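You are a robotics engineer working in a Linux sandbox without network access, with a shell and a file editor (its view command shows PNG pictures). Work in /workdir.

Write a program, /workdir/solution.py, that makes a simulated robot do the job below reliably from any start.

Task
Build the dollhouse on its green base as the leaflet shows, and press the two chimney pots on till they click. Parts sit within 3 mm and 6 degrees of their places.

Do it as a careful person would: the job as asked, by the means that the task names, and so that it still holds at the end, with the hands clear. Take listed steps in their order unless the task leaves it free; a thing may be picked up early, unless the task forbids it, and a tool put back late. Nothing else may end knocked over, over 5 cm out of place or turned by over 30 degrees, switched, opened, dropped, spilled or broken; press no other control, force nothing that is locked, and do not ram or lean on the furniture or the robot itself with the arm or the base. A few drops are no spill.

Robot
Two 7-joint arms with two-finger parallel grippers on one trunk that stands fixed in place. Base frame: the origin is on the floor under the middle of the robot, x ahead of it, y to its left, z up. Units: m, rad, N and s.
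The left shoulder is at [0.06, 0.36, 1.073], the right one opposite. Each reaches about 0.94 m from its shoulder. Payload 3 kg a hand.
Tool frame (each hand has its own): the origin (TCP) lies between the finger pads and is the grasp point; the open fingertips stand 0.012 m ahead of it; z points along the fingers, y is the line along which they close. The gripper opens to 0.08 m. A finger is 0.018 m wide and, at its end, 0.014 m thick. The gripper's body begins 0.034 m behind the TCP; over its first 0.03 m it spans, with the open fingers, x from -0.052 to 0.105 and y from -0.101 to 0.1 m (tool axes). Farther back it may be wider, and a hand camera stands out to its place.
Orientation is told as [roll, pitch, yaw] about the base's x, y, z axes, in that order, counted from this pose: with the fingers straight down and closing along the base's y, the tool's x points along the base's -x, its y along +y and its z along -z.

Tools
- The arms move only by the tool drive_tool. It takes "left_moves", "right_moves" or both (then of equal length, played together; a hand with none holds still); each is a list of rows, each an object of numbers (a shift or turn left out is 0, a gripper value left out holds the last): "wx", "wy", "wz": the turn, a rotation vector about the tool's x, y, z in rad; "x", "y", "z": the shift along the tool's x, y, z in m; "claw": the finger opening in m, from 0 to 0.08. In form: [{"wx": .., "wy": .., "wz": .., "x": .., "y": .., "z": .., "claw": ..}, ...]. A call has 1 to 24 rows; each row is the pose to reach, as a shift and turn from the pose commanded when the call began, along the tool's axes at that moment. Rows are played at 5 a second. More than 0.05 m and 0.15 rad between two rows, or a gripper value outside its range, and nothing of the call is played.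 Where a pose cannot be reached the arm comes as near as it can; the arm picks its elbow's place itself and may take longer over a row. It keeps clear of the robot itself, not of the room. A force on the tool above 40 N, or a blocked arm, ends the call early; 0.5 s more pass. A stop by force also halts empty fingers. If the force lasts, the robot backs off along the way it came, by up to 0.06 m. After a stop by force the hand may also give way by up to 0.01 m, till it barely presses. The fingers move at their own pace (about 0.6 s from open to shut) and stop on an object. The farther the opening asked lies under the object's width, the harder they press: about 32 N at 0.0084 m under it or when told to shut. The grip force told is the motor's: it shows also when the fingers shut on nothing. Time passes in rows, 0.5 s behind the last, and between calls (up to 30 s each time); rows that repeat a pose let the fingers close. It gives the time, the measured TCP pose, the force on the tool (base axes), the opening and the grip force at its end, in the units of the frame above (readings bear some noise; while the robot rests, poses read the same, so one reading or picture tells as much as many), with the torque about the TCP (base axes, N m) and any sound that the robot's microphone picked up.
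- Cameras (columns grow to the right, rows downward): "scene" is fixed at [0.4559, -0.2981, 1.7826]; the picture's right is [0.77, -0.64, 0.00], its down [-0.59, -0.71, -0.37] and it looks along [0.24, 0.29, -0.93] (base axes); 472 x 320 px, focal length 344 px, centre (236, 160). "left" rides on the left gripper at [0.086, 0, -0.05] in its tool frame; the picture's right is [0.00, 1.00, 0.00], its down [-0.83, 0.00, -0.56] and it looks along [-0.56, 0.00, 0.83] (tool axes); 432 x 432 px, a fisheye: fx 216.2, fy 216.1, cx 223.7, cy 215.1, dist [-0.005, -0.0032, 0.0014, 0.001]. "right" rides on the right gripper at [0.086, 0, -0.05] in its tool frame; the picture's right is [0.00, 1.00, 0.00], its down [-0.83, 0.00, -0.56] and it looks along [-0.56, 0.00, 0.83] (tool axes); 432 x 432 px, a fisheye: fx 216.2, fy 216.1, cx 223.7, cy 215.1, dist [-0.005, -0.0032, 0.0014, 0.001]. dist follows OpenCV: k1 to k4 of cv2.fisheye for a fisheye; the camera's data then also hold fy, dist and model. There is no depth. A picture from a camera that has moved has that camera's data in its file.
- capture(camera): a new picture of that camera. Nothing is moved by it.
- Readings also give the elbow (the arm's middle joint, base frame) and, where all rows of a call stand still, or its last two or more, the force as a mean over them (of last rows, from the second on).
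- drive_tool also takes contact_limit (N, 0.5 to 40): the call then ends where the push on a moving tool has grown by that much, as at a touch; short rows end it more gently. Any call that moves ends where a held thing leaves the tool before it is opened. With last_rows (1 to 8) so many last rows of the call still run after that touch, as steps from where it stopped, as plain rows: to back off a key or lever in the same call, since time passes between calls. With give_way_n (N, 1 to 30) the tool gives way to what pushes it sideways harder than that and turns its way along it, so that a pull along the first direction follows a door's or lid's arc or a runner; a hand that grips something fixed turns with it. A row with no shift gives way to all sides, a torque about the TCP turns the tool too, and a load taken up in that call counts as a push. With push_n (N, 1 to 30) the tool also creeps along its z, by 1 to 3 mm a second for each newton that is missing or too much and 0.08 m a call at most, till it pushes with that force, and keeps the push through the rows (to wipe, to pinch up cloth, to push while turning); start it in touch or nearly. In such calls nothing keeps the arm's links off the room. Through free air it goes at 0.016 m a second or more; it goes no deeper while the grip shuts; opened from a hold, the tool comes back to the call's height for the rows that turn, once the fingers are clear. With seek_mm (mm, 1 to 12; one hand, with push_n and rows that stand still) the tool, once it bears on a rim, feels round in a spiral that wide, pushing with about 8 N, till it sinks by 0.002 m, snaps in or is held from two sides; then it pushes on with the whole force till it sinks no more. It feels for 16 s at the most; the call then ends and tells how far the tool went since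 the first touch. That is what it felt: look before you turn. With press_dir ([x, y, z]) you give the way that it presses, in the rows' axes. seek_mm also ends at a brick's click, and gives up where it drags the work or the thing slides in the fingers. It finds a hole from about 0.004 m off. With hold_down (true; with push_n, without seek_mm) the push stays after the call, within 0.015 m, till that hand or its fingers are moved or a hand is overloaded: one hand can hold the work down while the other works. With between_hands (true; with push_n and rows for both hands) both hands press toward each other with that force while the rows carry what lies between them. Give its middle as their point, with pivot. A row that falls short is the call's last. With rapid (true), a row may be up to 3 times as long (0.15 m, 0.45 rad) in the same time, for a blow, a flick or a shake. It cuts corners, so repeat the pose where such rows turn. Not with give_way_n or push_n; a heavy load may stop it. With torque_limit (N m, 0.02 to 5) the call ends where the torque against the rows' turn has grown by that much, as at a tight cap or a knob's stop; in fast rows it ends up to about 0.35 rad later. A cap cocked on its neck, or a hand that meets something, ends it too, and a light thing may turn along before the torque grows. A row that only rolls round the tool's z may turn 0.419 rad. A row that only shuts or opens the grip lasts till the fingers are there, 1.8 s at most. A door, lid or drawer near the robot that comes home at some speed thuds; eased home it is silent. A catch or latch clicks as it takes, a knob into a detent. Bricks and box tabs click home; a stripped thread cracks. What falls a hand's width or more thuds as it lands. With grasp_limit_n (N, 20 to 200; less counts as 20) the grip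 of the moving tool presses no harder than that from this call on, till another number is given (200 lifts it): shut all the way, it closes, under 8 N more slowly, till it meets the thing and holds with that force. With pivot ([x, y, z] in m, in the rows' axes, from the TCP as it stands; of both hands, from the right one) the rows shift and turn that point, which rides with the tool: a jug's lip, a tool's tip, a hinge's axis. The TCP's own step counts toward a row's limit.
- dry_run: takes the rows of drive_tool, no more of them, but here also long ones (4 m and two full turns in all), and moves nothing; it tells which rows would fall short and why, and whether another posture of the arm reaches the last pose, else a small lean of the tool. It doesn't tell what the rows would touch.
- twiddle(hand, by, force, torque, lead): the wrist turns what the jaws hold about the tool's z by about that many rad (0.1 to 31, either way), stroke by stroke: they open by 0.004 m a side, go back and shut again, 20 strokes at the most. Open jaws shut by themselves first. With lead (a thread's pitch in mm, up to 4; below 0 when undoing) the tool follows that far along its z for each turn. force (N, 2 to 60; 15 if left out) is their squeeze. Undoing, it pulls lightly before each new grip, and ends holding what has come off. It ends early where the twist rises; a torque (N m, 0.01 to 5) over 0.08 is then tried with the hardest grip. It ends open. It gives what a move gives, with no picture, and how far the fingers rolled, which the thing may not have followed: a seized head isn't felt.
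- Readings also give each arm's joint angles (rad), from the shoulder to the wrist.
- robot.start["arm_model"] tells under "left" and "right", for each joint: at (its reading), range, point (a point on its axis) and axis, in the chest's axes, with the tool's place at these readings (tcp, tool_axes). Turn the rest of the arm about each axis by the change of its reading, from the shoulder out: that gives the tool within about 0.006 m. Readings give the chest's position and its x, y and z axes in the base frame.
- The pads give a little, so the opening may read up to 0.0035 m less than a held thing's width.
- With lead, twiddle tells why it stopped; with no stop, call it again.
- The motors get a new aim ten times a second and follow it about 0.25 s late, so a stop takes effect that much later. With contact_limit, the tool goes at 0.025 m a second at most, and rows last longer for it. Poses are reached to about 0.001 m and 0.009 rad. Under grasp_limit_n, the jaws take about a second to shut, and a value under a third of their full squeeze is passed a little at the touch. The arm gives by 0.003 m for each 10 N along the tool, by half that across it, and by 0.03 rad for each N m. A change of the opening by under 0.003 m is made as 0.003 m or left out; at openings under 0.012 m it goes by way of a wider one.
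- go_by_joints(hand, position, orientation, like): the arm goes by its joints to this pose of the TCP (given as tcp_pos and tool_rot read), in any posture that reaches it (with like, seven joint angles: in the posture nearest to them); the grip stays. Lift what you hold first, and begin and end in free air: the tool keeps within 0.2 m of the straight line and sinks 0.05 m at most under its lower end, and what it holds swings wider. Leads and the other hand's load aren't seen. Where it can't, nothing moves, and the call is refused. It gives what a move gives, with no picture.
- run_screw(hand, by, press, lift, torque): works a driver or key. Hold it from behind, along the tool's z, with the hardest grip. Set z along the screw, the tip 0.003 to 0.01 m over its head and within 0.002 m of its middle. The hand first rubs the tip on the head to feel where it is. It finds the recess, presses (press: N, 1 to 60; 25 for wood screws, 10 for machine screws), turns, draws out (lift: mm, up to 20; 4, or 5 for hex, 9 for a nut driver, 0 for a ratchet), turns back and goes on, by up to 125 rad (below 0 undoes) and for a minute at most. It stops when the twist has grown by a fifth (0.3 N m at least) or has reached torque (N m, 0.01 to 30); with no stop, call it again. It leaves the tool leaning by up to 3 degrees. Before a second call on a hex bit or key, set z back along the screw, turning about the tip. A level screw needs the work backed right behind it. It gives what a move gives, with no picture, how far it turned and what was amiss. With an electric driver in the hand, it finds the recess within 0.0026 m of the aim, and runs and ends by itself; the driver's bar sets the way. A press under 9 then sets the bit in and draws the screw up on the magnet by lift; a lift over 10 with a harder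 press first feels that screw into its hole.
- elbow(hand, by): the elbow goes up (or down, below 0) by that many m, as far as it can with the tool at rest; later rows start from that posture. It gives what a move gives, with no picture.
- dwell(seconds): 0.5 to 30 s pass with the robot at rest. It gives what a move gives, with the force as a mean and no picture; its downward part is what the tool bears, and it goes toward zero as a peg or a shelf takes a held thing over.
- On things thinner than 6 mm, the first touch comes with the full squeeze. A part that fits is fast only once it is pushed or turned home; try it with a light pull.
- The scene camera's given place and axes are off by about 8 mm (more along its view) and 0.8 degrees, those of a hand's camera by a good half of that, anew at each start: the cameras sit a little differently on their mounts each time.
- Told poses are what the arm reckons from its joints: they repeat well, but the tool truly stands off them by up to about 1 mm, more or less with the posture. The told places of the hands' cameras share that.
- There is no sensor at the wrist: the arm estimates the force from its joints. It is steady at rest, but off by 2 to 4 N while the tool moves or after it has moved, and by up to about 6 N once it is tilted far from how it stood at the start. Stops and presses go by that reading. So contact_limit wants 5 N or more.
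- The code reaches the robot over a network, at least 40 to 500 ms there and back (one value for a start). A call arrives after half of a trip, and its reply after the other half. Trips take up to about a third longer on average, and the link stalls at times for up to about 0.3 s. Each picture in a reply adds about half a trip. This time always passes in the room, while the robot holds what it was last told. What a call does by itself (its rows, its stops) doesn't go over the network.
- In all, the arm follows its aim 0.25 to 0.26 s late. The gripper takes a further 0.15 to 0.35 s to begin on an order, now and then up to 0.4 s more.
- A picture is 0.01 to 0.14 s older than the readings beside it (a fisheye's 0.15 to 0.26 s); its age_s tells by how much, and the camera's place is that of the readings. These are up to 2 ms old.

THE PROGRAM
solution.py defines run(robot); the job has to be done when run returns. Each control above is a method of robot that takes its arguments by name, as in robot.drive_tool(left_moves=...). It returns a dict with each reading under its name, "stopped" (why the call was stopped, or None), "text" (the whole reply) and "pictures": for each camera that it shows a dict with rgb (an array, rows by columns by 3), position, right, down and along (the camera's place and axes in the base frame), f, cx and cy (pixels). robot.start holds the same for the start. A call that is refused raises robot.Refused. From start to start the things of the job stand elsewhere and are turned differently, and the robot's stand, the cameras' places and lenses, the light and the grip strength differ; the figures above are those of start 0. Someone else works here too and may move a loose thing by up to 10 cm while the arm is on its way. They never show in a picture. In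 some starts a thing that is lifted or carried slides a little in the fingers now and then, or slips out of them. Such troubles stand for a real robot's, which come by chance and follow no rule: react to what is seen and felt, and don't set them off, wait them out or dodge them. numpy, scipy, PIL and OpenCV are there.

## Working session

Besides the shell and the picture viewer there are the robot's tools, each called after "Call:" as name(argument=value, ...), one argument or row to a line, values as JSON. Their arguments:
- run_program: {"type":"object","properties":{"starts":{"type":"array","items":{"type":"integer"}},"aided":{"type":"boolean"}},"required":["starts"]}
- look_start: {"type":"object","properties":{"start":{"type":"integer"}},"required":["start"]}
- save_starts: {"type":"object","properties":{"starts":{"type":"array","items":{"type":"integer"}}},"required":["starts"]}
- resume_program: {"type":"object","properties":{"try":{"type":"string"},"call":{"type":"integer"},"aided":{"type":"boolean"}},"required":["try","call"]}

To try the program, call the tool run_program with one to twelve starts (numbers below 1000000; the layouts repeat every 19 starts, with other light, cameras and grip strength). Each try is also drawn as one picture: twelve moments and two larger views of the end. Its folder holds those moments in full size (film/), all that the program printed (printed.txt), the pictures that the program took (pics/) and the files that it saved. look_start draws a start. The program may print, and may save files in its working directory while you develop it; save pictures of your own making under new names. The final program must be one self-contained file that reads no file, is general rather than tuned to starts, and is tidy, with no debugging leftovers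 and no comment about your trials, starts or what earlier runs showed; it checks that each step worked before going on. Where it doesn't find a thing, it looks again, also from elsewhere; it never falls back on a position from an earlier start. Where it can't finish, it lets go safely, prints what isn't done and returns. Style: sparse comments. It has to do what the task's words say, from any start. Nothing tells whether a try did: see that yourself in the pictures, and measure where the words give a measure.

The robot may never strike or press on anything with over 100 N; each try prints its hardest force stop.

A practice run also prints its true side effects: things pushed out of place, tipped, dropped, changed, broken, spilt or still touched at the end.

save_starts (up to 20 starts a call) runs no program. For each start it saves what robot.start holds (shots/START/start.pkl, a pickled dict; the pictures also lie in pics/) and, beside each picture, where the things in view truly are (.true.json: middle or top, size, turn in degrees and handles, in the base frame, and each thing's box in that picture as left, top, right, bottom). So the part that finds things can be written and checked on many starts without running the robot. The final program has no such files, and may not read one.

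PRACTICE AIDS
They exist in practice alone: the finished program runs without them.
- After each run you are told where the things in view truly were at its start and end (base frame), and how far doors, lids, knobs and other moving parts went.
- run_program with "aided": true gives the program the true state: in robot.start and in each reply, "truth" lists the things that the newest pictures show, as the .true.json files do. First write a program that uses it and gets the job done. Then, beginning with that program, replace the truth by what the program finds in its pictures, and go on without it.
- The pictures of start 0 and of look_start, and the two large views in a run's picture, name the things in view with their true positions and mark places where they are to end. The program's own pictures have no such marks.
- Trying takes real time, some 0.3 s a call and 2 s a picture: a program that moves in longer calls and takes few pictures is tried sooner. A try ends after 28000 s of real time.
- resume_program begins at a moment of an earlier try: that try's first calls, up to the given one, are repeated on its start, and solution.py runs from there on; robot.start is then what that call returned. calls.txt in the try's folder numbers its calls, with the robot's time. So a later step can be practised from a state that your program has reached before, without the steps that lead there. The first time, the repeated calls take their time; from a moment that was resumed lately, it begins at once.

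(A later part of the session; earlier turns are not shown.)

Call:
run_program(
  starts=[1000,1001,1002,1003,1004,1005,1006,1007,1008,1009,1010,1011],
)

```text
start 1000: the program ran to its end; ended at 924 s after 424 calls; force stops 0; side effects: none; picture: runs/030_start1000/film.png
truly, at the start (base frame, m): house base middle [0.835, -0.024, 0.729], turned -92.0 degrees; staircase middle [0.86, -0.435, 0.764], turned -101.0 degrees; door wall middle [0.819, 0.284, 0.769], turned -88.0 degrees; toy door middle [0.752, 0.383, 0.756], turned -88.0 degrees; toy window middle [0.755, 0.315, 0.746], turned -88.0 degrees; side wall middle [0.629, 0.379, 0.769], turned 4.0 degrees; inner wall middle [0.632, 0.341, 0.769], turned 4.0 degrees; side wall middle [0.634, 0.303, 0.769], turned 4.0 degrees; house floor middle [0.663, 0.008, 0.742], turned -91.0 degrees; window wall middle [0.869, 0.285, 0.769], turned -88.0 degrees; toy window middle [0.757, 0.247, 0.746], turned -88.0 degrees; toy window middle [0.759, 0.179, 0.746], turned -88.0 degrees; side wall middle [0.637, 0.265, 0.769], turned 4.0 degrees; inner wall middle [0.64, 0.228, 0.769], turned 4.0 degrees; side wall middle [0.643, 0.19, 0.769], turned 4.0 degrees; house floor middle [0.819, -0.27, 0.742], turned -102.0 degrees
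truly, at the end (base frame, m): house base middle [0.789, 0.024, 0.729], turned -92.0 degrees; staircase middle [0.786, -0.003, 0.768], turned -91.0 degrees; door wall middle [0.836, 0.022, 0.773], turned -92.0 degrees; side wall middle [0.79, 0.115, 0.852], turned -2.0 degrees; inner wall middle [0.787, 0.024, 0.852], turned -2.0 degrees; side wall middle [0.783, -0.067, 0.852], turned -2.0 degrees; house floor middle [0.791, 0.024, 0.812], turned -92.0 degrees; side wall middle [0.79, 0.115, 0.773], turned -2.0 degrees; inner wall middle [0.786, 0.024, 0.773], turned -2.0 degrees; side wall middle [0.783, -0.067, 0.773], turned -2.0 degrees; house roof middle [0.786, 0.024, 0.925], turned -92.0 degrees; chimney pot middle [0.784, -0.044, 0.966], turned -80.0 degrees; chimney pot middle [0.789, 0.092, 0.966], turned 45.0 degrees; wall holder middle [0.636, 0.283, 0.727], turned -86.0 degrees; board rest middle [0.66, -0.281, 0.729], turned -93.0 degrees; pram body middle [0.659, -0.653, 0.745], turned -90.0 degrees
The dollhouse is built and both pots have clicked.

start 1001: the program ran to its end; ended at 831 s after 413 calls; force stops 0; side effects: none; picture: runs/030_start1001/film.png
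truly, at the start (base frame, m): house base middle [0.82, -0.013, 0.729], turned -89.0 degrees; staircase middle [0.847, -0.428, 0.764], turned -94.0 degrees; door wall middle [0.862, 0.289, 0.769], turned -86.0 degrees; toy door middle [0.793, 0.387, 0.756], turned -86.0 degrees; toy window middle [0.797, 0.319, 0.746], turned -86.0 degrees; side wall middle [0.615, 0.368, 0.769], turned 4.0 degrees; inner wall middle [0.618, 0.33, 0.769], turned 4.0 degrees; side wall middle [0.62, 0.292, 0.769], turned 4.0 degrees; house floor middle [0.648, 0.016, 0.742], turned -95.0 degrees; window wall middle [0.912, 0.292, 0.769], turned -86.0 degrees; toy window middle [0.801, 0.251, 0.746], turned -86.0 degrees; toy window middle [0.806, 0.183, 0.746], turned -86.0 degrees; side wall middle [0.622, 0.255, 0.769], turned 4.0 degrees; inner wall middle [0.625, 0.217, 0.769], turned 4.0 degrees; side wall middle [0.627, 0.179, 0.769], turned 4.0 degrees; house floor middle [0.779, -0.273, 0.742], turned -85.0 degrees
truly, at the end (base frame, m): house base middle [0.775, 0.027, 0.729], turned -96.0 degrees; staircase middle [0.77, 0.0, 0.768], turned -95.0 degrees; door wall middle [0.822, 0.022, 0.773], turned -96.0 degrees; side wall middle [0.782, 0.118, 0.852], turned -6.0 degrees; inner wall middle [0.772, 0.027, 0.852], turned -6.0 degrees; side wall middle [0.762, -0.063, 0.852], turned -6.0 degrees; house floor middle [0.776, 0.027, 0.812], turned -96.0 degrees; window wall middle [0.822, 0.022, 0.852], turned -96.0 degrees; side wall middle [0.782, 0.118, 0.773], turned -6.0 degrees; inner wall middle [0.772, 0.027, 0.773], turned -6.0 degrees; side wall middle [0.763, -0.063, 0.773], turned -6.0 degrees; house floor middle [0.776, 0.027, 0.891], turned -96.0 degrees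; house roof middle [0.772, 0.028, 0.925], turned -96.0 degrees; chimney pot middle [0.764, -0.04, 0.966], turned -52.0 degrees; chimney pot middle [0.779, 0.095, 0.966], turned 81.0 degrees; wall holder middle [0.621, 0.27, 0.727], turned -86.0 degrees
The dollhouse is built and both pots have clicked.

start 1002: the program ran to its end; ended at 1109 s after 516 calls; force stops 0; side effects: none; picture: runs/030_start1002/film.png
truly, at the start (base frame, m): house base middle [0.835, -0.022, 0.729], turned -81.0 degrees; staircase middle [0.86, -0.437, 0.764], turned -98.0 degrees; door wall middle [0.852, 0.28, 0.769], turned -78.0 degrees; toy door middle [0.769, 0.367, 0.756], turned -78.0 degrees; toy window middle [0.784, 0.3, 0.746], turned -78.0 degrees; side wall middle [0.659, 0.422, 0.769], turned -11.0 degrees; inner wall middle [0.652, 0.384, 0.769], turned -11.0 degrees; side wall middle [0.644, 0.347, 0.769], turned -11.0 degrees; house floor middle [0.644, 0.089, 0.742], turned -93.0 degrees; window wall middle [0.901, 0.291, 0.769], turned -78.0 degrees; toy window middle [0.798, 0.234, 0.746], turned -78.0 degrees; toy window middle [0.812, 0.167, 0.746], turned -78.0 degrees; side wall middle [0.637, 0.31, 0.769], turned -11.0 degrees; inner wall middle [0.629, 0.273, 0.769], turned -11.0 degrees; side wall middle [0.622, 0.236, 0.769], turned -11.0 degrees; house floor middle [0.846, -0.264, 0.742], turned -80.0 degrees
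truly, at the end (base frame, m): house base middle [0.773, 0.013, 0.729], turned -102.0 degrees; door wall middle [0.819, 0.003, 0.773], turned -102.0 degrees; side wall middle [0.79, 0.103, 0.852], turned -13.0 degrees; inner wall middle [0.77, 0.014, 0.852], turned -14.0 degrees; side wall middle [0.749, -0.074, 0.852], turned -13.0 degrees; house floor middle [0.774, 0.014, 0.812], turned -103.0 degrees; side wall middle [0.79, 0.103, 0.773], turned -13.0 degrees; inner wall middle [0.77, 0.014, 0.773], turned -13.0 degrees; side wall middle [0.75, -0.075, 0.773], turned -12.0 degrees; house roof middle [0.769, 0.014, 0.925], turned -103.0 degrees; chimney pot middle [0.754, -0.052, 0.966], turned 41.0 degrees; chimney pot middle [0.785, 0.081, 0.966], turned 30.0 degrees; wall holder middle [0.64, 0.327, 0.727], turned -102.0 degrees; board rest middle [0.651, -0.261, 0.729], turned -82.0 degrees; pram body middle [0.659, -0.653, 0.745], turned -90.0 degrees; board rest middle [0.644, 0.089, 0.729], turned -93.0 degrees
The dollhouse is built and both pots have clicked.

start 1003: the program ran to its end; ended at 830 s after 403 calls; force stops 0; side effects: none; picture: runs/030_start1003/film.png
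truly, at the start (base frame, m): house base middle [0.806, -0.026, 0.729], turned -83.0 degrees; staircase middle [0.865, -0.42, 0.764], turned -82.0 degrees; door wall middle [0.862, 0.302, 0.769], turned -92.0 degrees; toy door middle [0.804, 0.407, 0.756], turned -92.0 degrees; toy window middle [0.801, 0.339, 0.746], turned -92.0 degrees; side wall middle [0.623, 0.399, 0.769], turned 25.0 degrees; inner wall middle [0.639, 0.365, 0.769], turned 25.0 degrees; side wall middle [0.655, 0.331, 0.769], turned 25.0 degrees; house floor middle [0.634, -0.029, 0.742], turned -88.0 degrees; window wall middle [0.912, 0.3, 0.769], turned -92.0 degrees; toy window middle [0.798, 0.271, 0.746], turned -92.0 degrees; toy window middle [0.795, 0.203, 0.746], turned -92.0 degrees; side wall middle [0.671, 0.296, 0.769], turned 25.0 degrees; inner wall middle [0.687, 0.262, 0.769], turned 25.0 degrees; side wall middle [0.703, 0.227, 0.769], turned 25.0 degrees; house floor middle [0.834, -0.27, 0.742], turned -87.0 degrees
truly, at the end (base frame, m): house base middle [0.759, 0.043, 0.729], turned -89.0 degrees; staircase middle [0.758, 0.016, 0.768], turned -88.0 degrees; door wall middle [0.806, 0.044, 0.773], turned -89.0 degrees; toy door middle [0.805, 0.093, 0.776], turned -89.0 degrees; toy window middle [0.804, 0.093, 0.865], turned -89.0 degrees; side wall middle [0.753, 0.135, 0.852], turned 1.0 degrees; inner wall middle [0.755, 0.044, 0.852], turned 1.0 degrees; side wall middle [0.757, -0.047, 0.852], turned 1.0 degrees; house floor middle [0.759, 0.044, 0.812], turned -89.0 degrees; window wall middle [0.805, 0.045, 0.852], turned -89.0 degrees; toy window middle [0.806, -0.003, 0.865], turned -89.0 degrees; toy window middle [0.807, -0.004, 0.786], turned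 -89.0 degrees; side wall middle [0.754, 0.134, 0.773], turned 1.0 degrees; inner wall middle [0.755, 0.043, 0.773], turned 1.0 degrees; side wall middle [0.757, -0.048, 0.773], turned 2.0 degrees; house floor middle [0.759, 0.044, 0.891], turned -89.0 degrees
The dollhouse is built and both pots have clicked.

start 1004: the program ran to its end; ended at 876 s after 428 calls; force stops 0; side effects: none; picture: runs/030_start1004/film.png
truly, at the start (base frame, m): house base middle [0.828, 0.007, 0.729], turned -92.0 degrees; staircase middle [0.88, -0.465, 0.764], turned -80.0 degrees; door wall middle [0.835, 0.292, 0.769], turned -96.0 degrees; toy door middle [0.783, 0.4, 0.756], turned -96.0 degrees; toy window middle [0.776, 0.332, 0.746], turned -96.0 degrees; side wall middle [0.648, 0.387, 0.769], turned 0.0 degrees; inner wall middle [0.648, 0.349, 0.769], turned 0.0 degrees; side wall middle [0.648, 0.311, 0.769], turned 0.0 degrees; house floor middle [0.683, -0.036, 0.742], turned -90.0 degrees; window wall middle [0.884, 0.287, 0.769], turned -96.0 degrees; toy window middle [0.769, 0.264, 0.746], turned -96.0 degrees; toy window middle [0.762, 0.197, 0.746], turned -96.0 degrees; side wall middle [0.647, 0.273, 0.769], turned 0.0 degrees; inner wall middle [0.647, 0.235, 0.769], turned 0.0 degrees; side wall middle [0.647, 0.197, 0.769], turned 0.0 degrees; house floor middle [0.811, -0.262, 0.742], turned -98.0 degrees
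truly, at the end (base frame, m): house base middle [0.812, 0.033, 0.729], turned -93.0 degrees; staircase middle [0.808, 0.007, 0.768], turned -92.0 degrees; door wall middle [0.858, 0.031, 0.773], turned -93.0 degrees; inner wall middle [0.809, 0.034, 0.852], turned -3.0 degrees; side wall middle [0.803, -0.057, 0.852], turned -3.0 degrees; house floor middle [0.813, 0.034, 0.812], turned -93.0 degrees; side wall middle [0.814, 0.125, 0.773], turned -3.0 degrees; inner wall middle [0.809, 0.034, 0.773], turned -3.0 degrees; side wall middle [0.804, -0.057, 0.773], turned -3.0 degrees; house roof middle [0.808, 0.035, 0.925], turned -94.0 degrees; chimney pot middle [0.804, -0.033, 0.966], turned 69.0 degrees; chimney pot middle [0.812, 0.103, 0.966], turned 76.0 degrees; board rest middle [0.644, -0.28, 0.729], turned -97.0 degrees; wall holder middle [0.648, 0.29, 0.727], turned -90.0 degrees; pram body middle [0.659, -0.653, 0.745], turned -90.0 degrees
The dollhouse is built and both pots have clicked.

start 1005: the program ran to its end; ended at 838 s after 408 calls; force stops 0; side effects: none; picture: runs/030_start1005/film.png
truly, at the start (base frame, m): house base middle [0.813, -0.033, 0.729], turned -86.0 degrees; staircase middle [0.842, -0.424, 0.764], turned -103.0 degrees; door wall middle [0.84, 0.301, 0.769], turned -90.0 degrees; toy door middle [0.777, 0.403, 0.756], turned -90.0 degrees; toy window middle [0.777, 0.335, 0.746], turned -90.0 degrees; side wall middle [0.644, 0.418, 0.769], turned -4.0 degrees; inner wall middle [0.642, 0.38, 0.769], turned -4.0 degrees; side wall middle [0.639, 0.342, 0.769], turned -4.0 degrees; house floor middle [0.633, 0.066, 0.742], turned -70.0 degrees; window wall middle [0.89, 0.301, 0.769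], turned -90.0 degrees; toy window middle [0.777, 0.267, 0.746], turned -90.0 degrees; toy window middle [0.778, 0.199, 0.746], turned -90.0 degrees; side wall middle [0.637, 0.304, 0.769], turned -4.0 degrees; inner wall middle [0.634, 0.266, 0.769], turned -4.0 degrees; side wall middle [0.632, 0.228, 0.769], turned -4.0 degrees; house floor middle [0.814, -0.27, 0.742], turned -93.0 degrees
truly, at the end (base frame, m): house base middle [0.787, 0.044, 0.729], turned -88.0 degrees; staircase middle [0.786, 0.017, 0.768], turned -87.0 degrees; door wall middle [0.834, 0.045, 0.773], turned -88.0 degrees; toy door middle [0.833, 0.093, 0.776], turned -88.0 degrees; toy window middle [0.833, 0.093, 0.865], turned -89.0 degrees; side wall middle [0.782, 0.135, 0.852], turned 1.0 degrees; inner wall middle [0.784, 0.044, 0.852], turned 1.0 degrees; side wall middle [0.786, -0.047, 0.852], turned 2.0 degrees; house floor middle [0.788, 0.044, 0.812], turned -89.0 degrees; window wall middle [0.834, 0.046, 0.852], turned -89.0 degrees; toy window middle [0.836, -0.002, 0.865], turned -89.0 degrees; toy window middle [0.835, -0.003, 0.786], turned -88.0 degrees; side wall middle [0.782, 0.134, 0.773], turned 2.0 degrees; inner wall middle [0.784, 0.043, 0.773], turned 2.0 degrees; side wall middle [0.786, -0.047, 0.773], turned 2.0 degrees; house floor middle [0.788, 0.045, 0.892], turned -89.0 degrees
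The dollhouse is built and both pots have clicked.

start 1006: the program ran to its end; ended at 905 s after 433 calls; force stops 0; side effects: none; picture: runs/030_start1006/film.png
truly, at the start (base frame, m): house base middle [0.822, -0.02, 0.729], turned -77.0 degrees; staircase middle [0.835, -0.459, 0.764], turned -82.0 degrees; door wall middle [0.855, 0.285, 0.769], turned -74.0 degrees; toy door middle [0.766, 0.365, 0.756], turned -74.0 degrees; toy window middle [0.785, 0.3, 0.746], turned -74.0 degrees; side wall middle [0.644, 0.424, 0.769], turned -4.0 degrees; inner wall middle [0.641, 0.386, 0.769], turned -4.0 degrees; side wall middle [0.639, 0.348, 0.769], turned -4.0 degrees; house floor middle [0.645, -0.018, 0.742], turned -79.0 degrees; window wall middle [0.903, 0.3, 0.769], turned -74.0 degrees; toy window middle [0.804, 0.235, 0.746], turned -74.0 degrees; toy window middle [0.823, 0.17, 0.746], turned -74.0 degrees; side wall middle [0.637, 0.31, 0.769], turned -4.0 degrees; inner wall middle [0.634, 0.273, 0.769], turned -4.0 degrees; side wall middle [0.632, 0.235, 0.769], turned -4.0 degrees; house floor middle [0.835, -0.265, 0.742], turned -84.0 degrees
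truly, at the end (base frame, m): house base middle [0.789, 0.012, 0.729], turned -91.0 degrees; staircase middle [0.786, -0.015, 0.768], turned -91.0 degrees; door wall middle [0.836, 0.012, 0.773], turned -91.0 degrees; toy window middle [0.845, 0.059, 0.865], turned -91.0 degrees; side wall middle [0.787, 0.103, 0.852], turned 0.0 degrees; inner wall middle [0.786, 0.012, 0.852], turned -1.0 degrees; side wall middle [0.785, -0.079, 0.852], turned 0.0 degrees; house floor middle [0.79, 0.012, 0.812], turned -91.0 degrees; window wall middle [0.842, 0.011, 0.852], turned -91.0 degrees; toy window middle [0.843, -0.037, 0.865], turned -91.0 degrees; side wall middle [0.787, 0.103, 0.773], turned 0.0 degrees; inner wall middle [0.786, 0.012, 0.773], turned 0.0 degrees; side wall middle [0.785, -0.079, 0.773], turned -1.0 degrees; house roof middle [0.785, 0.012, 0.925], turned -91.0 degrees; chimney pot middle [0.786, 0.08, 0.966], turned 83.0 degrees; chimney pot middle [0.784, -0.056, 0.966], turned 155.0 degrees
The dollhouse is built and both pots have clicked.

start 1007: the program ran to its end; ended at 822 s after 393 calls; force stops 0; side effects: none; picture: runs/030_start1007/film.png
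truly, at the start (base frame, m): house base middle [0.821, -0.037, 0.729], turned -92.0 degrees; staircase middle [0.894, -0.455, 0.764], turned -87.0 degrees; door wall middle [0.845, 0.292, 0.769], turned -92.0 degrees; toy door middle [0.786, 0.396, 0.756], turned -92.0 degrees; toy window middle [0.784, 0.328, 0.746], turned -92.0 degrees; side wall middle [0.638, 0.399, 0.769], turned 4.0 degrees; inner wall middle [0.64, 0.361, 0.769], turned 4.0 degrees; side wall middle [0.643, 0.323, 0.769], turned 4.0 degrees; house floor middle [0.66, -0.05, 0.742], turned -95.0 degrees; window wall middle [0.895, 0.291, 0.769], turned -92.0 degrees; toy window middle [0.781, 0.261, 0.746], turned -92.0 degrees; toy window middle [0.779, 0.193, 0.746], turned -92.0 degrees; side wall middle [0.645, 0.285, 0.769], turned 4.0 degrees; inner wall middle [0.648, 0.247, 0.769], turned 4.0 degrees; side wall middle [0.65, 0.209, 0.769], turned 4.0 degrees; house floor middle [0.817, -0.265, 0.742], turned -90.0 degrees
truly, at the end (base frame, m): house base middle [0.794, 0.035, 0.729], turned -95.0 degrees; staircase middle [0.79, 0.009, 0.768], turned -94.0 degrees; door wall middle [0.841, 0.032, 0.773], turned -95.0 degrees; toy door middle [0.844, 0.079, 0.776], turned -95.0 degrees; toy window middle [0.845, 0.08, 0.865], turned -95.0 degrees; side wall middle [0.799, 0.126, 0.852], turned -4.0 degrees; inner wall middle [0.791, 0.036, 0.852], turned -5.0 degrees; side wall middle [0.784, -0.055, 0.852], turned -5.0 degrees; house floor middle [0.795, 0.036, 0.812], turned -95.0 degrees; window wall middle [0.841, 0.032, 0.852], turned -95.0 degrees; toy window middle [0.838, -0.016, 0.865], turned -95.0 degrees; toy window middle [0.837, -0.016, 0.786], turned -94.0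 degrees; side wall middle [0.799, 0.126, 0.773], turned -5.0 degrees; inner wall middle [0.791, 0.035, 0.773], turned -5.0 degrees; side wall middle [0.783, -0.055, 0.773], turned -5.0 degrees; house floor middle [0.796, 0.036, 0.891], turned -95.0 degrees
The dollhouse is built and both pots have clicked.

start 1008: the program ran to its end; ended at 1099 s after 395 calls; force stops 0; side effects: house wall00 on the floor; picture: runs/030_start1008/film.png
truly, at the start (base frame, m): house base middle [0.813, -0.012, 0.729], turned -87.0 degrees; staircase middle [0.891, -0.451, 0.764], turned -126.0 degrees; door wall middle [0.825, 0.273, 0.769], turned -86.0 degrees; toy door middle [0.755, 0.37, 0.756], turned -86.0 degrees; toy window middle [0.759, 0.302, 0.746], turned -86.0 degrees; side wall middle [0.619, 0.43, 0.769], turned 3.0 degrees; inner wall middle [0.621, 0.392, 0.769], turned 3.0 degrees; side wall middle [0.623, 0.354, 0.769], turned 3.0 degrees; house floor middle [0.625, -0.004, 0.742], turned -96.0 degrees; window wall middle [0.875, 0.277, 0.769], turned -86.0 degrees; toy window middle [0.764, 0.235, 0.746], turned -86.0 degrees; toy window middle [0.769, 0.167, 0.746], turned -86.0 degrees; side wall middle [0.625, 0.316, 0.769], turned 3.0 degrees; inner wall middle [0.627, 0.278, 0.769], turned 3.0 degrees; side wall middle [0.629, 0.24, 0.769], turned 3.0 degrees; house floor middle [0.83, -0.262, 0.742], turned -87.0 degrees
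truly, at the end (base frame, m): house base middle [0.753, 0.01, 0.729], turned -97.0 degrees; staircase middle [0.748, -0.016, 0.768], turned -96.0 degrees; door wall middle [0.805, 0.004, 0.773], turned -97.0 degrees; toy window middle [0.806, 0.054, 0.865], turned 83.0 degrees; side wall middle [0.08, 0.24, 0.037], turned 73.0 degrees; inner wall middle [0.621, 0.391, 0.769], turned 3.0 degrees; side wall middle [0.739, -0.078, 0.852], turned -7.0 degrees; house floor middle [0.754, 0.012, 0.813], turned -97.0 degrees; window wall middle [0.799, 0.006, 0.852], turned -97.0 degrees; toy window middle [0.793, -0.042, 0.865], turned -96.0 degrees; toy window middle [0.802, -0.043, 0.786], turned -97.0 degrees; side wall middle [0.761, 0.101, 0.773], turned -7.0 degrees; inner wall middle [0.75, 0.011, 0.773], turned -7.0 degrees; side wall middle [0.739, -0.079, 0.773], turned -7.0 degrees; house floor middle [0.83, -0.262, 0.742], turned -87.0 degrees; house roof middle [0.659, -0.263, 0.767], turned -97.0 degrees
Stopped: no grasp on the side wall is in reach. Not done: side wall, inner wall, floor, roof, chimney pot, chimney pot

start 1009: the program ran to its end; ended at 911 s after 395 calls; force stops 0; side effects: none; picture: runs/030_start1009/film.png
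truly, at the start (base frame, m): house base middle [0.815, -0.023, 0.729], turned -94.0 degrees; staircase middle [0.849, -0.452, 0.764], turned -90.0 degrees; door wall middle [0.835, 0.303, 0.769], turned -93.0 degrees; toy door middle [0.777, 0.408, 0.756], turned -93.0 degrees; toy window middle [0.773, 0.34, 0.746], turned -93.0 degrees; side wall middle [0.621, 0.402, 0.769], turned 14.0 degrees; inner wall middle [0.631, 0.365, 0.769], turned 14.0 degrees; side wall middle [0.64, 0.328, 0.769], turned 14.0 degrees; house floor middle [0.625, 0.03, 0.742], turned -102.0 degrees; window wall middle [0.885, 0.3, 0.769], turned -93.0 degrees; toy window middle [0.77, 0.272, 0.746], turned -93.0 degrees; toy window middle [0.767, 0.204, 0.746], turned -93.0 degrees; side wall middle [0.649, 0.291, 0.769], turned 14.0 degrees; inner wall middle [0.659, 0.254, 0.769], turned 14.0 degrees; side wall middle [0.668, 0.217, 0.769], turned 14.0 degrees; house floor middle [0.821, -0.259, 0.742], turned -86.0 degrees
truly, at the end (base frame, m): house base middle [0.753, 0.023, 0.729], turned -102.0 degrees; staircase middle [0.746, -0.003, 0.768], turned -103.0 degrees; door wall middle [0.799, 0.013, 0.773], turned -102.0 degrees; toy door middle [0.809, 0.06, 0.776], turned -102.0 degrees; toy window middle [0.81, 0.06, 0.865], turned -102.0 degrees; side wall middle [0.769, 0.112, 0.852], turned -12.0 degrees; inner wall middle [0.751, 0.023, 0.852], turned -12.0 degrees; side wall middle [0.732, -0.066, 0.852], turned -12.0 degrees; house floor middle [0.754, 0.022, 0.812], turned -102.0 degrees; window wall middle [0.8, 0.013, 0.852], turned -102.0 degrees; toy window middle [0.79, -0.034, 0.865], turned -102.0 degrees; toy window middle [0.79, -0.034, 0.786],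 turned -102.0 degrees; side wall middle [0.769, 0.112, 0.773], turned -11.0 degrees; inner wall middle [0.75, 0.023, 0.773], turned -12.0 degrees; side wall middle [0.732, -0.066, 0.773], turned -12.0 degrees; house floor middle [0.755, 0.022, 0.891], turned -102.0 degrees
The dollhouse is built and both pots have clicked.

start 1010: the program ran to its end; ended at 801 s after 398 calls; force stops 0; side effects: none; picture: runs/030_start1010/film.png
truly, at the start (base frame, m): house base middle [0.804, -0.037, 0.729], turned -91.0 degrees; staircase middle [0.837, -0.437, 0.764], turned -90.0 degrees; door wall middle [0.845, 0.289, 0.769], turned -90.0 degrees; toy door middle [0.782, 0.391, 0.756], turned -90.0 degrees; toy window middle [0.782, 0.323, 0.746], turned -90.0 degrees; side wall middle [0.629, 0.335, 0.769], turned 12.0 degrees; inner wall middle [0.637, 0.298, 0.769], turned 12.0 degrees; side wall middle [0.645, 0.26, 0.769], turned 12.0 degrees; house floor middle [0.618, -0.015, 0.742], turned -97.0 degrees; window wall middle [0.895, 0.289, 0.769], turned -90.0 degrees; toy window middle [0.782, 0.255, 0.746], turned -90.0 degrees; toy window middle [0.782, 0.187, 0.746], turned -90.0 degrees; side wall middle [0.653, 0.223, 0.769], turned 12.0 degrees; inner wall middle [0.661, 0.186, 0.769], turned 12.0 degrees; side wall middle [0.67, 0.149, 0.769], turned 12.0 degrees; house floor middle [0.823, -0.272, 0.742], turned -89.0 degrees
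truly, at the end (base frame, m): house base middle [0.749, 0.017, 0.729], turned -98.0 degrees; staircase middle [0.744, -0.01, 0.768], turned -97.0 degrees; door wall middle [0.796, 0.01, 0.773], turned -98.0 degrees; toy door middle [0.803, 0.058, 0.776], turned -98.0 degrees; toy window middle [0.804, 0.059, 0.865], turned -98.0 degrees; side wall middle [0.76, 0.108, 0.852], turned -8.0 degrees; inner wall middle [0.747, 0.018, 0.852], turned -8.0 degrees; side wall middle [0.734, -0.072, 0.852], turned -8.0 degrees; house floor middle [0.751, 0.017, 0.812], turned -98.0 degrees; window wall middle [0.796, 0.011, 0.852], turned -98.0 degrees; toy window middle [0.789, -0.037, 0.865], turned -99.0 degrees; toy window middle [0.789, -0.037, 0.786], turned -98.0 degrees; side wall middle [0.759, 0.107, 0.773], turned -8.0 degrees; inner wall middle [0.746, 0.017, 0.773], turned -8.0 degrees; side wall middle [0.733, -0.073, 0.773], turned -8.0 degrees; house floor middle [0.751, 0.018, 0.891], turned -98.0 degrees
The dollhouse is built and both pots have clicked.

start 1011: the program ran to its end; ended at 899 s after 420 calls; force stops 0; side effects: none; picture: runs/030_start1011/film.png
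truly, at the start (base frame, m): house base middle [0.84, -0.014, 0.729], turned -93.0 degrees; staircase middle [0.946, -0.457, 0.764], turned -126.0 degrees; door wall middle [0.845, 0.294, 0.769], turned -72.0 degrees; toy door middle [0.755, 0.372, 0.756], turned -72.0 degrees; toy window middle [0.775, 0.307, 0.746], turned -72.0 degrees; side wall middle [0.642, 0.393, 0.769], turned -3.0 degrees; inner wall middle [0.64, 0.355, 0.769], turned -3.0 degrees; side wall middle [0.638, 0.317, 0.769], turned -3.0 degrees; house floor middle [0.646, 0.021, 0.742], turned -94.0 degrees; window wall middle [0.893, 0.309, 0.769], turned -72.0 degrees; toy window middle [0.796, 0.243, 0.746], turned -72.0 degrees; toy window middle [0.816, 0.178, 0.746], turned -72.0 degrees; side wall middle [0.636, 0.28, 0.769], turned -3.0 degrees; inner wall middle [0.635, 0.242, 0.769], turned -3.0 degrees; side wall middle [0.633, 0.204, 0.769], turned -3.0 degrees; house floor middle [0.833, -0.258, 0.742], turned -92.0 degrees
truly, at the end (base frame, m): house base middle [0.773, 0.02, 0.729], turned -96.0 degrees; staircase middle [0.769, -0.006, 0.768], turned -95.0 degrees; door wall middle [0.82, 0.015, 0.773], turned -96.0 degrees; side wall middle [0.78, 0.11, 0.852], turned -6.0 degrees; inner wall middle [0.77, 0.02, 0.852], turned -6.0 degrees; side wall middle [0.761, -0.07, 0.852], turned -5.0 degrees; house floor middle [0.774, 0.02, 0.812], turned -96.0 degrees; side wall middle [0.78, 0.111, 0.773], turned -6.0 degrees; inner wall middle [0.771, 0.021, 0.773], turned -6.0 degrees; side wall middle [0.761, -0.07, 0.773], turned -6.0 degrees; house roof middle [0.77, 0.02, 0.925], turned -96.0 degrees; chimney pot middle [0.763, -0.048, 0.966], turned 149.0 degrees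; chimney pot middle [0.777, 0.088, 0.966], turned 23.0 degrees; wall holder middle [0.637, 0.292, 0.727], turned -93.0 degrees; board rest middle [0.649, -0.243, 0.729], turned -98.0 degrees; pram body middle [0.659, -0.653, 0.745], turned -90.0 degrees
The dollhouse is built and both pots have clicked.
```

```bash
cd /workdir; cat dev/odd.sh dev/story.sh dev/brief.sh; cd dev; bash odd.sh 030 2>&1 | head -120
```

```text
#!/bin/bash
for d in /workdir/runs/$1*; do echo "== $(basename $d) steps $(grep -c '####' $d/log.txt)"; grep -E "SLID|STOP|END|DROP|found|TEXT|SHORT|UNWIND|MISS|TOUCH|RECHECK|track|HANDOVER|dry|JOINTS" $d/log.txt | grep -v "heard: snap" | sed -E 's/ see [a-z ]+ [0-9.]+\/[0-9]+ \[[^]]*\]//; s/stopped in //; s/^ *[0-9]+ //; s/  +/ /g; s/ \(1 is at the shoulder\)//' | cut -c1-${2:-170} | head -${3:-12}; done
#!/bin/bash
# one line per drop: what happened till the next step
for d in /workdir/runs/$1*; do echo -n "== ${d##*start}"; awk '
/DROP/{ on=1; s=$0; sub(/.*DROP [0-9]+ /,"",s); sub(/ rest.*/,"",s); gsub(/ +/," ",s); printf "\n %s %s DROP %s", $2,$3,s; next}
/####/{ if(on) printf " OK"; on=0; next}
/END/{ s=$0; sub(/.*END /,"",s); printf " END %s",substr(s,10,28); on=0; next}
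!on{next}
/track/{ s=$0; sub(/.*track [a-z ]+/,"",s); gsub(/ +/," ",s); if($3!=lv) printf " | %s T%s",$3,s; next}
/==/{ s=$0; sub(/.*== /,"",s); n=split(s,a," "); sub(/.*lean /,"L",s); sub(/ cost /,"c",s); gsub(/ +/," ",s); sub(/skew \[ ?-?0\. +-?0\. +-?[03]\.1? ?\]/,"",s); printf " P%s",s; next}
/HANDOVER/{printf " H"; next} /DRAG/{printf " DRAG"; next} /IN LINE/{printf " INLINE"; next} /MISS/{printf " MISS"; next} /TURNED/{printf " TURN"; next} /LAY/{printf " LAY"; next} /RECHECK/{printf " RECHECK"; next} /UNWIND/{printf " UNW"; next} /STOP/{printf " s"; next} /SLID/{printf " SLID"}
' $d/log.txt; echo; done
#!/bin/bash
# brief log: one line per step
awk '/####/{printf "\n"; next} /find /{next} /==/{printf "%s %s %s%s L%s r%s:", $2,$3,$5,($6=="lean"?"":substr($6,1,1)),$(NF-2),$NF; next}
/ see /{ for(i=4;i<=NF;i++) if($i ~ /^0\.[0-9][0-9]\//){printf " %s%s",($(i-1)=="held"?"h":($(i-1)=="SLID"?"SLID":"")),substr($i,3,2); if($(i-1)=="SLID") printf "%s %s %s %s %s", $(i+1),$(i+2),$(i+3),$(i+4),$(i+5)}; next}
/ off /{printf " o"; next} / grip /{printf " G%s",$5; next} / height /{printf " H%s",$5; next} / check /{ $1=$2=$3=$4=""; sub(/^ +/,""); printf " C%s",$0; next} / press /{printf " p"; next}
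{ $1=$2=$3=""; sub(/^ +/,""); printf " <%s>",substr($0,1,110)}' /workdir/runs/$1/log.txt; echo
== 030_start1000 steps 18
c154 v50 RECHECK 0.77 [0.1 0.9 0.6|8 -1 3]
c396 v124 RECHECK 0.78 [0.3 -0.1 1.0|3 -2 0]
c423 v133 RECHECK 0.81 [0.2 -0.2 1.0|-5 3 -0]
== 030_start1001 steps 18
c393 v124 RECHECK 0.72 [0.2 -0.2 1.2|-2 -4 0]
== 030_start1002 steps 18
c121 v40 HANDOVER to right cost 7.5 [0. 0. 0.004] [-0.5 0. 0.87]
c122 v40 dry left every row is in reach
c124 v41 dry right every row is in reach
c133 v44 given held 0.36/61 [-1.5 -0.4 1.1|1 3 -0] SLID 0.52/61 [0.0 -3.3 0.2|-0 -29 -1]
c135 v44 UNWIND [-2.3, 0.457, 2.213, 2.559, -0.459, 0.916, -2.288]
c137 v44 BY JOINTS 0.6 [-1.264, 0.86, 1.777, 1.96, -0.84, 1.468, -1.459]
c139 v44 HANDOVER to left cost 6.9 [0. 0. 0.039] [ 0. 0.41 -0.91]
c140 v44 dry right every row is in reach
c142 v45 held 0.40/56 [0.0 0.7 0.5|-0 -22 1] SLID 0.47/53 [-1.7 1.0 2.3|-0 1 2]
c142 v45 dry left every row is in reach
c144 v46 held 0.37/61 [-0.6 -1.0 1.5|2 1 1] SLID 0.52/62 [-3.7 -3.7 0.8|0 95 -1] groove 0 0.01
c146 v47 held 0.46/124 [-1.3 -1.2 -2.5|1 88 1] SLID 0.60/126 [1.2 -2.0 -1.6|0 -7 0] groove 0 0.09
== 030_start1003 steps 18
c402 v125 RECHECK 0.80 [0.3 -0.1 0.6|6 -5 0]
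== 030_start1004 steps 18
c158 v52 RECHECK 0.77 [0.0 0.7 0.5|6 -2 5]
c173 v56 STOP row 7 (left hand): touch [-0.5 -0.3 0.7]
c301 v96 RECHECK 0.75 [0.1 0.1 0.3|2 -4 10]
c408 v128 RECHECK 0.74 [0.2 -0.3 1.3|-5 -3 0]
== 030_start1005 steps 18
c48 v18 STOP row 7 (right hand): touch [0.3 2.1 1.7]
c303 v96 STOP row 6 (left hand): touch [ 0.2 -0.6 1.1]
c333 v106 STOP row 7 (right hand): touch [ 0.3 0. -2.4]
== 030_start1006 steps 18
c213 v68 held 0.29/272 [-2.4 -0.4 4.4|1 43 3] SLID 0.66/240 [-10.1 0.6 15.4|-4 -3 -7]
c290 v93 RECHECK 0.75 [0.1 0.2 0.1|4 -0 1]
c330 v106 STOP row 6 (left hand): touch [ 1.3 -0.2 2.2]
c351 v112 held 0.40/275 [-0.9 1.1 0.8|-0 -1 3] SLID 0.78/263 [-0.3 0.4 1.4|-7 52 1]
c411 v131 RECHECK 0.75 [0.2 0.0 0.8|-1 -9 0]
== 030_start1007 steps 18
c340 v108 STOP row 7 (right hand): touch [-2.5 0.4 -1.7]
== 030_start1008 steps 13
c114 v36 STOP row 13 (left hand): the held thing left the tool [-0.5 0.9 -0.2]
c114 v36 TEXT heard: thud
c114 v36 DROP 16 side wall hand [ 0.714 -0.025 0.918] rest [0.629 0.241 0.769]
c125 v40 track side wall 0.79 [0.759 0.007 0.782] up [-0.26 -0.97 0.01]
c134 v42 HANDOVER to right cost 0.3 [ 0. -0.008 0.056] [ 0. 0.26 -0.97]
c135 v42 dry left every row is in reach
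c137 v43 dry right every row is in reach
c225 v71 STOP row 7 (right hand): touch [ 0. -0.6 -0.3]
c261 v82 STOP row 5 (left hand): the held thing left the tool [-0.3 -0.1 -1.7]
c261 v82 DROP 15 window hand [0.759 0.302 0.792] rest [0.76 0.302 0.745]
c271 v86 track window 0.78 [0.76 0.302 0.746] up [-0.01 -0.01 1. ]
c333 v104 STOP row 15 (left hand): the held thing left the tool [ 0.1 0.5 -0.4]
== 030_start1009 steps 18
c48 v18 STOP row 7 (right hand): touch [ 1. -0.3 -0.5]
c394 v123 RECHECK 0.76 [0.2 -0.3 1.4|2 -9 0]
== 030_start1010 steps 18
== 030_start1011 steps 18
c17 v6 UNWIND [-2.213, 0.518, 2.131, 2.546, -0.543, 0.963, -2.227]
c19 v6 BY JOINTS 0.6 [0.033, -0.023, 0.112, 2.019, 0.005, 1.15, -2.053]
c300 v95 held 0.40/91 [-1.0 0.4 0.7|-1 -4 4] SLID 0.71/93 [-4.1 1.0 16.7|5 -4 2]
c398 v125 RECHECK 0.77 [0.3 -0.2 0.7|-0 -5 0]
```

View /workdir/runs/030_start1006/film.png

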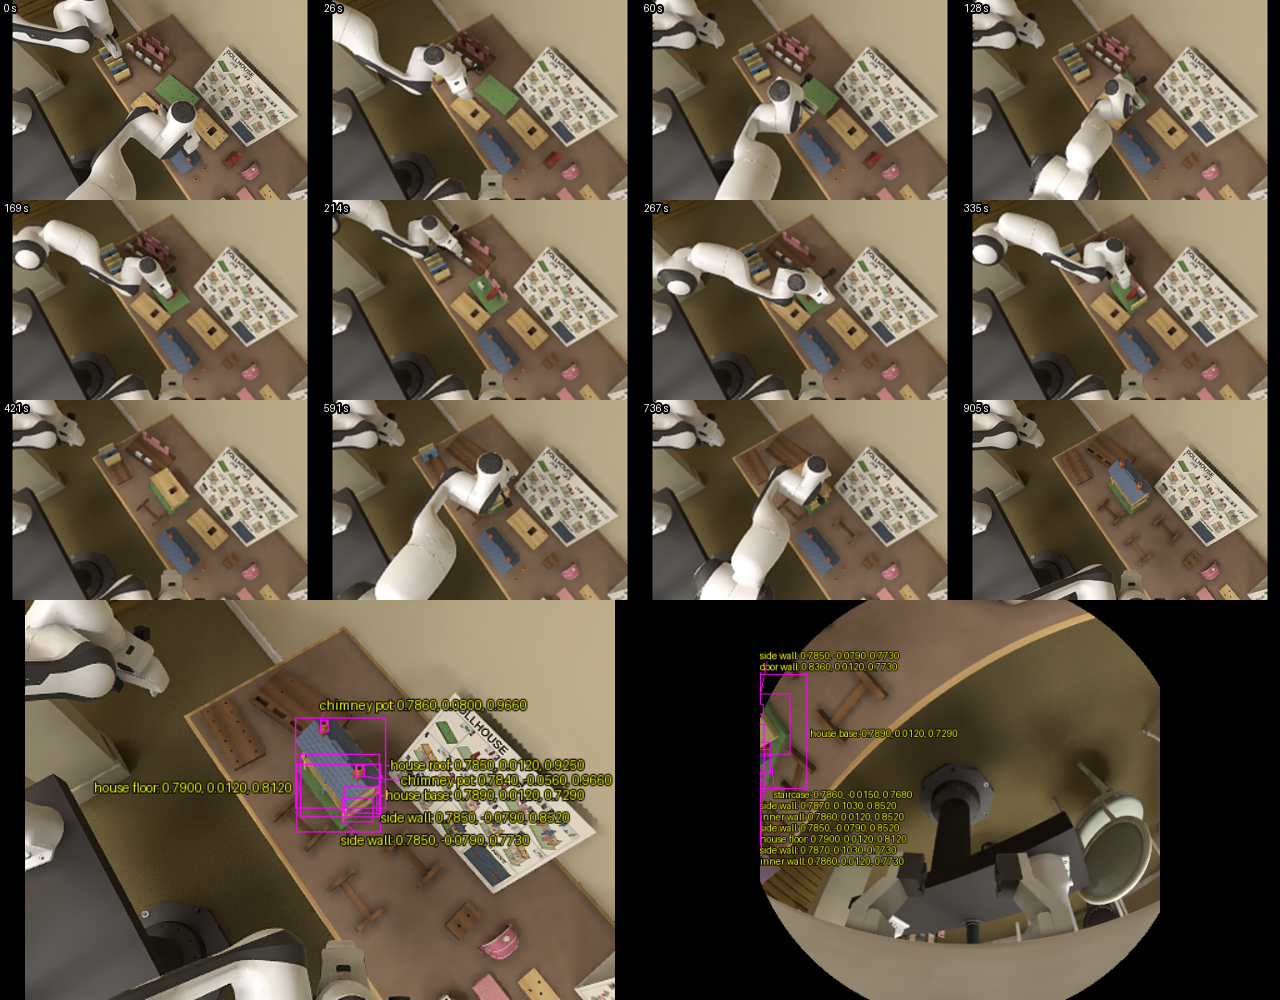

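```bash
cd /workdir/dev; bash brief.sh 030_start1006 | cut -c1-600 | sed -n 9,20p; grep -nE "c2(0[5-9]|1[0-9]|2[0-9]) " ../runs/030_start1006/log.txt | cut -c1-220
```

```text
c180 v57 floorr L5 r1.1: 86 81 G35.5 77 h83 75 h82 o 75 h83 o 76 h82 o 76 h82 o H0.2 78 C0.82 [0.0 0.0 0.1|-1 -2 -0]
c204 v65 windoww L30 r1.5: 65 68 G59.5 64 h29 SLID66[-10.1 0.6 15.4|-4 -3 -7] 53 h64 o 59 h64 o H-0.9 64 C0.69 [0.1 0.1 -0.5|5 -3 2]
c223 v71 windowl L18 r4.9: 62 53 G43.8 63 h58 55 h57 o H-0.9 62 C0.70 [-0.5 0.0 -1.3|7 -3 4]
c240 v76 windowl L33 r8.6: 80 42 G43.5 62 h51 61 h54 o 62 h57 o H-1.2 64 C0.69 [0.2 -0.9 -1.5|-3 1 4]
c259 v82 sidew L15 r4.5: 69 63 G8.0 68 h70 59 h68 o 59 h68 o 59 h66 o H0.6 65 C0.71 [0.2 2.6 2.5|22 -1 -6] <RECHECK 0.75 [0.1 0.2 0.1|4 -0 1]>
c291 v93 sidew L0 r1.9: 75 69 G8.0 67 h67 58 h62 o 55 h58 o H0.8 60 C0.69 [-0.0 0.0 -0.2|2 1 0]
c310 v99 innerw L10 r1.1: 75 73 G8.0 70 h67 58 h51 o 59 h56 o 59 h53 o 58 h53 o <STOP stopped in row 6 (left hand): touch [ 1.3 -0.2 2.2]> H5.9 56 h54 o H-0.5 62 C0.66 [0.1 -0.6 0.0|-3 0 3]
c338 v108 floorr L5 r0.0: 87 79 G35.5 60 h79 75 h40 SLID78[-0.3 0.4 1.4|-7 52 1] o 75 h79 o 74 h79 o H-0.1 81 C0.83 [-0.1 0.0 -0.1|2 1 0]
c359 v115 roofr L15 r1.3: 79 72 G59.8 77 h72 70 h70 o 73 h70 o 77 h70 o H0.1 68 C0.76 [0.0 0.1 -0.0|5 1 -1]
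c380 v122 chimneyp L25 r1.6: 86 80 G16.0 76 h74 80 h72 o H1.5 <TEXT heard: snap> p 78 C0.73 [1.2 -0.3 3.0|-7 4 0] <RECHECK 0.75 [0.2 0.0 0.8|-1 -9 0]>
c412 v131 chimneyp L15 r0.7: 85 80 G16.0 68 h74 70 h71 o H1.3 <TEXT heard: snap> p 74 C0.79 [0.4 -0.2 0.3|-6 -7 0]
128:  426 c206 v66 see long rack 0.65/306 [-0.4 0.2 1.4|-4 1 1]
129:  430 c209 v67 see long rack 0.68/271 [-0.1 0.0 -0.9|3 -1 1]
130:  432 c210 v67   grip 59.5 [-0.2 0.1 -0.3|-2 -2 -8]
131:  438 c213 v68 see base 0.64/231 [-0.3 1.3 0.3|-1 1 2] held 0.29/272 [-2.4 -0.4 4.4|1 43 3] SLID 0.66/240 [-10.1 0.6 15.4|-4 -3 -7]
132:  446 c217 v69 see base 0.53/253 [-0.5 -0.1 0.1|-1 0 -0] held 0.64/240 [-10.0 0.4 15.2|-2 -2 -3]
133:  446 c217 v69   off [-0.1 0.3 10.6|-1 7 -7]
134:  448 c219 v70 see base 0.59/251 [0.1 -0.1 0.1|0 0 -0] held 0.64/240 [-10.1 0.3 15.1|-2 -2 -3]
135:  448 c219 v70   off [0.2 0.1 11.5|2 -6 2]
136:  451 c220 v70   height -0.9 [ 0.6 -0.9  1.1]
137:  455 c223 v71 see base 0.64/393 [0.3 0.3 -0.4|1 -1 2]
138:  455 c223 v71   check 0.69 [0.1 0.1 -0.5|5 -3 2]
139:  455 c223 v71 #### step 9 cpu 94
140:  455 c223 v71 == window left lean 18 cost 4.9
141:  461 c225 v72 see long rack 0.62/120 [0.1 0.1 -0.0|-0 -0 -4]
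142:  466 c228 v73 see long rack 0.53/206 [0.2 -0.1 -0.5|1 -0 4]
143:  468 c229 v73   grip 43.8 [-0.6 0.1 -0.2|1 -5 2]
```

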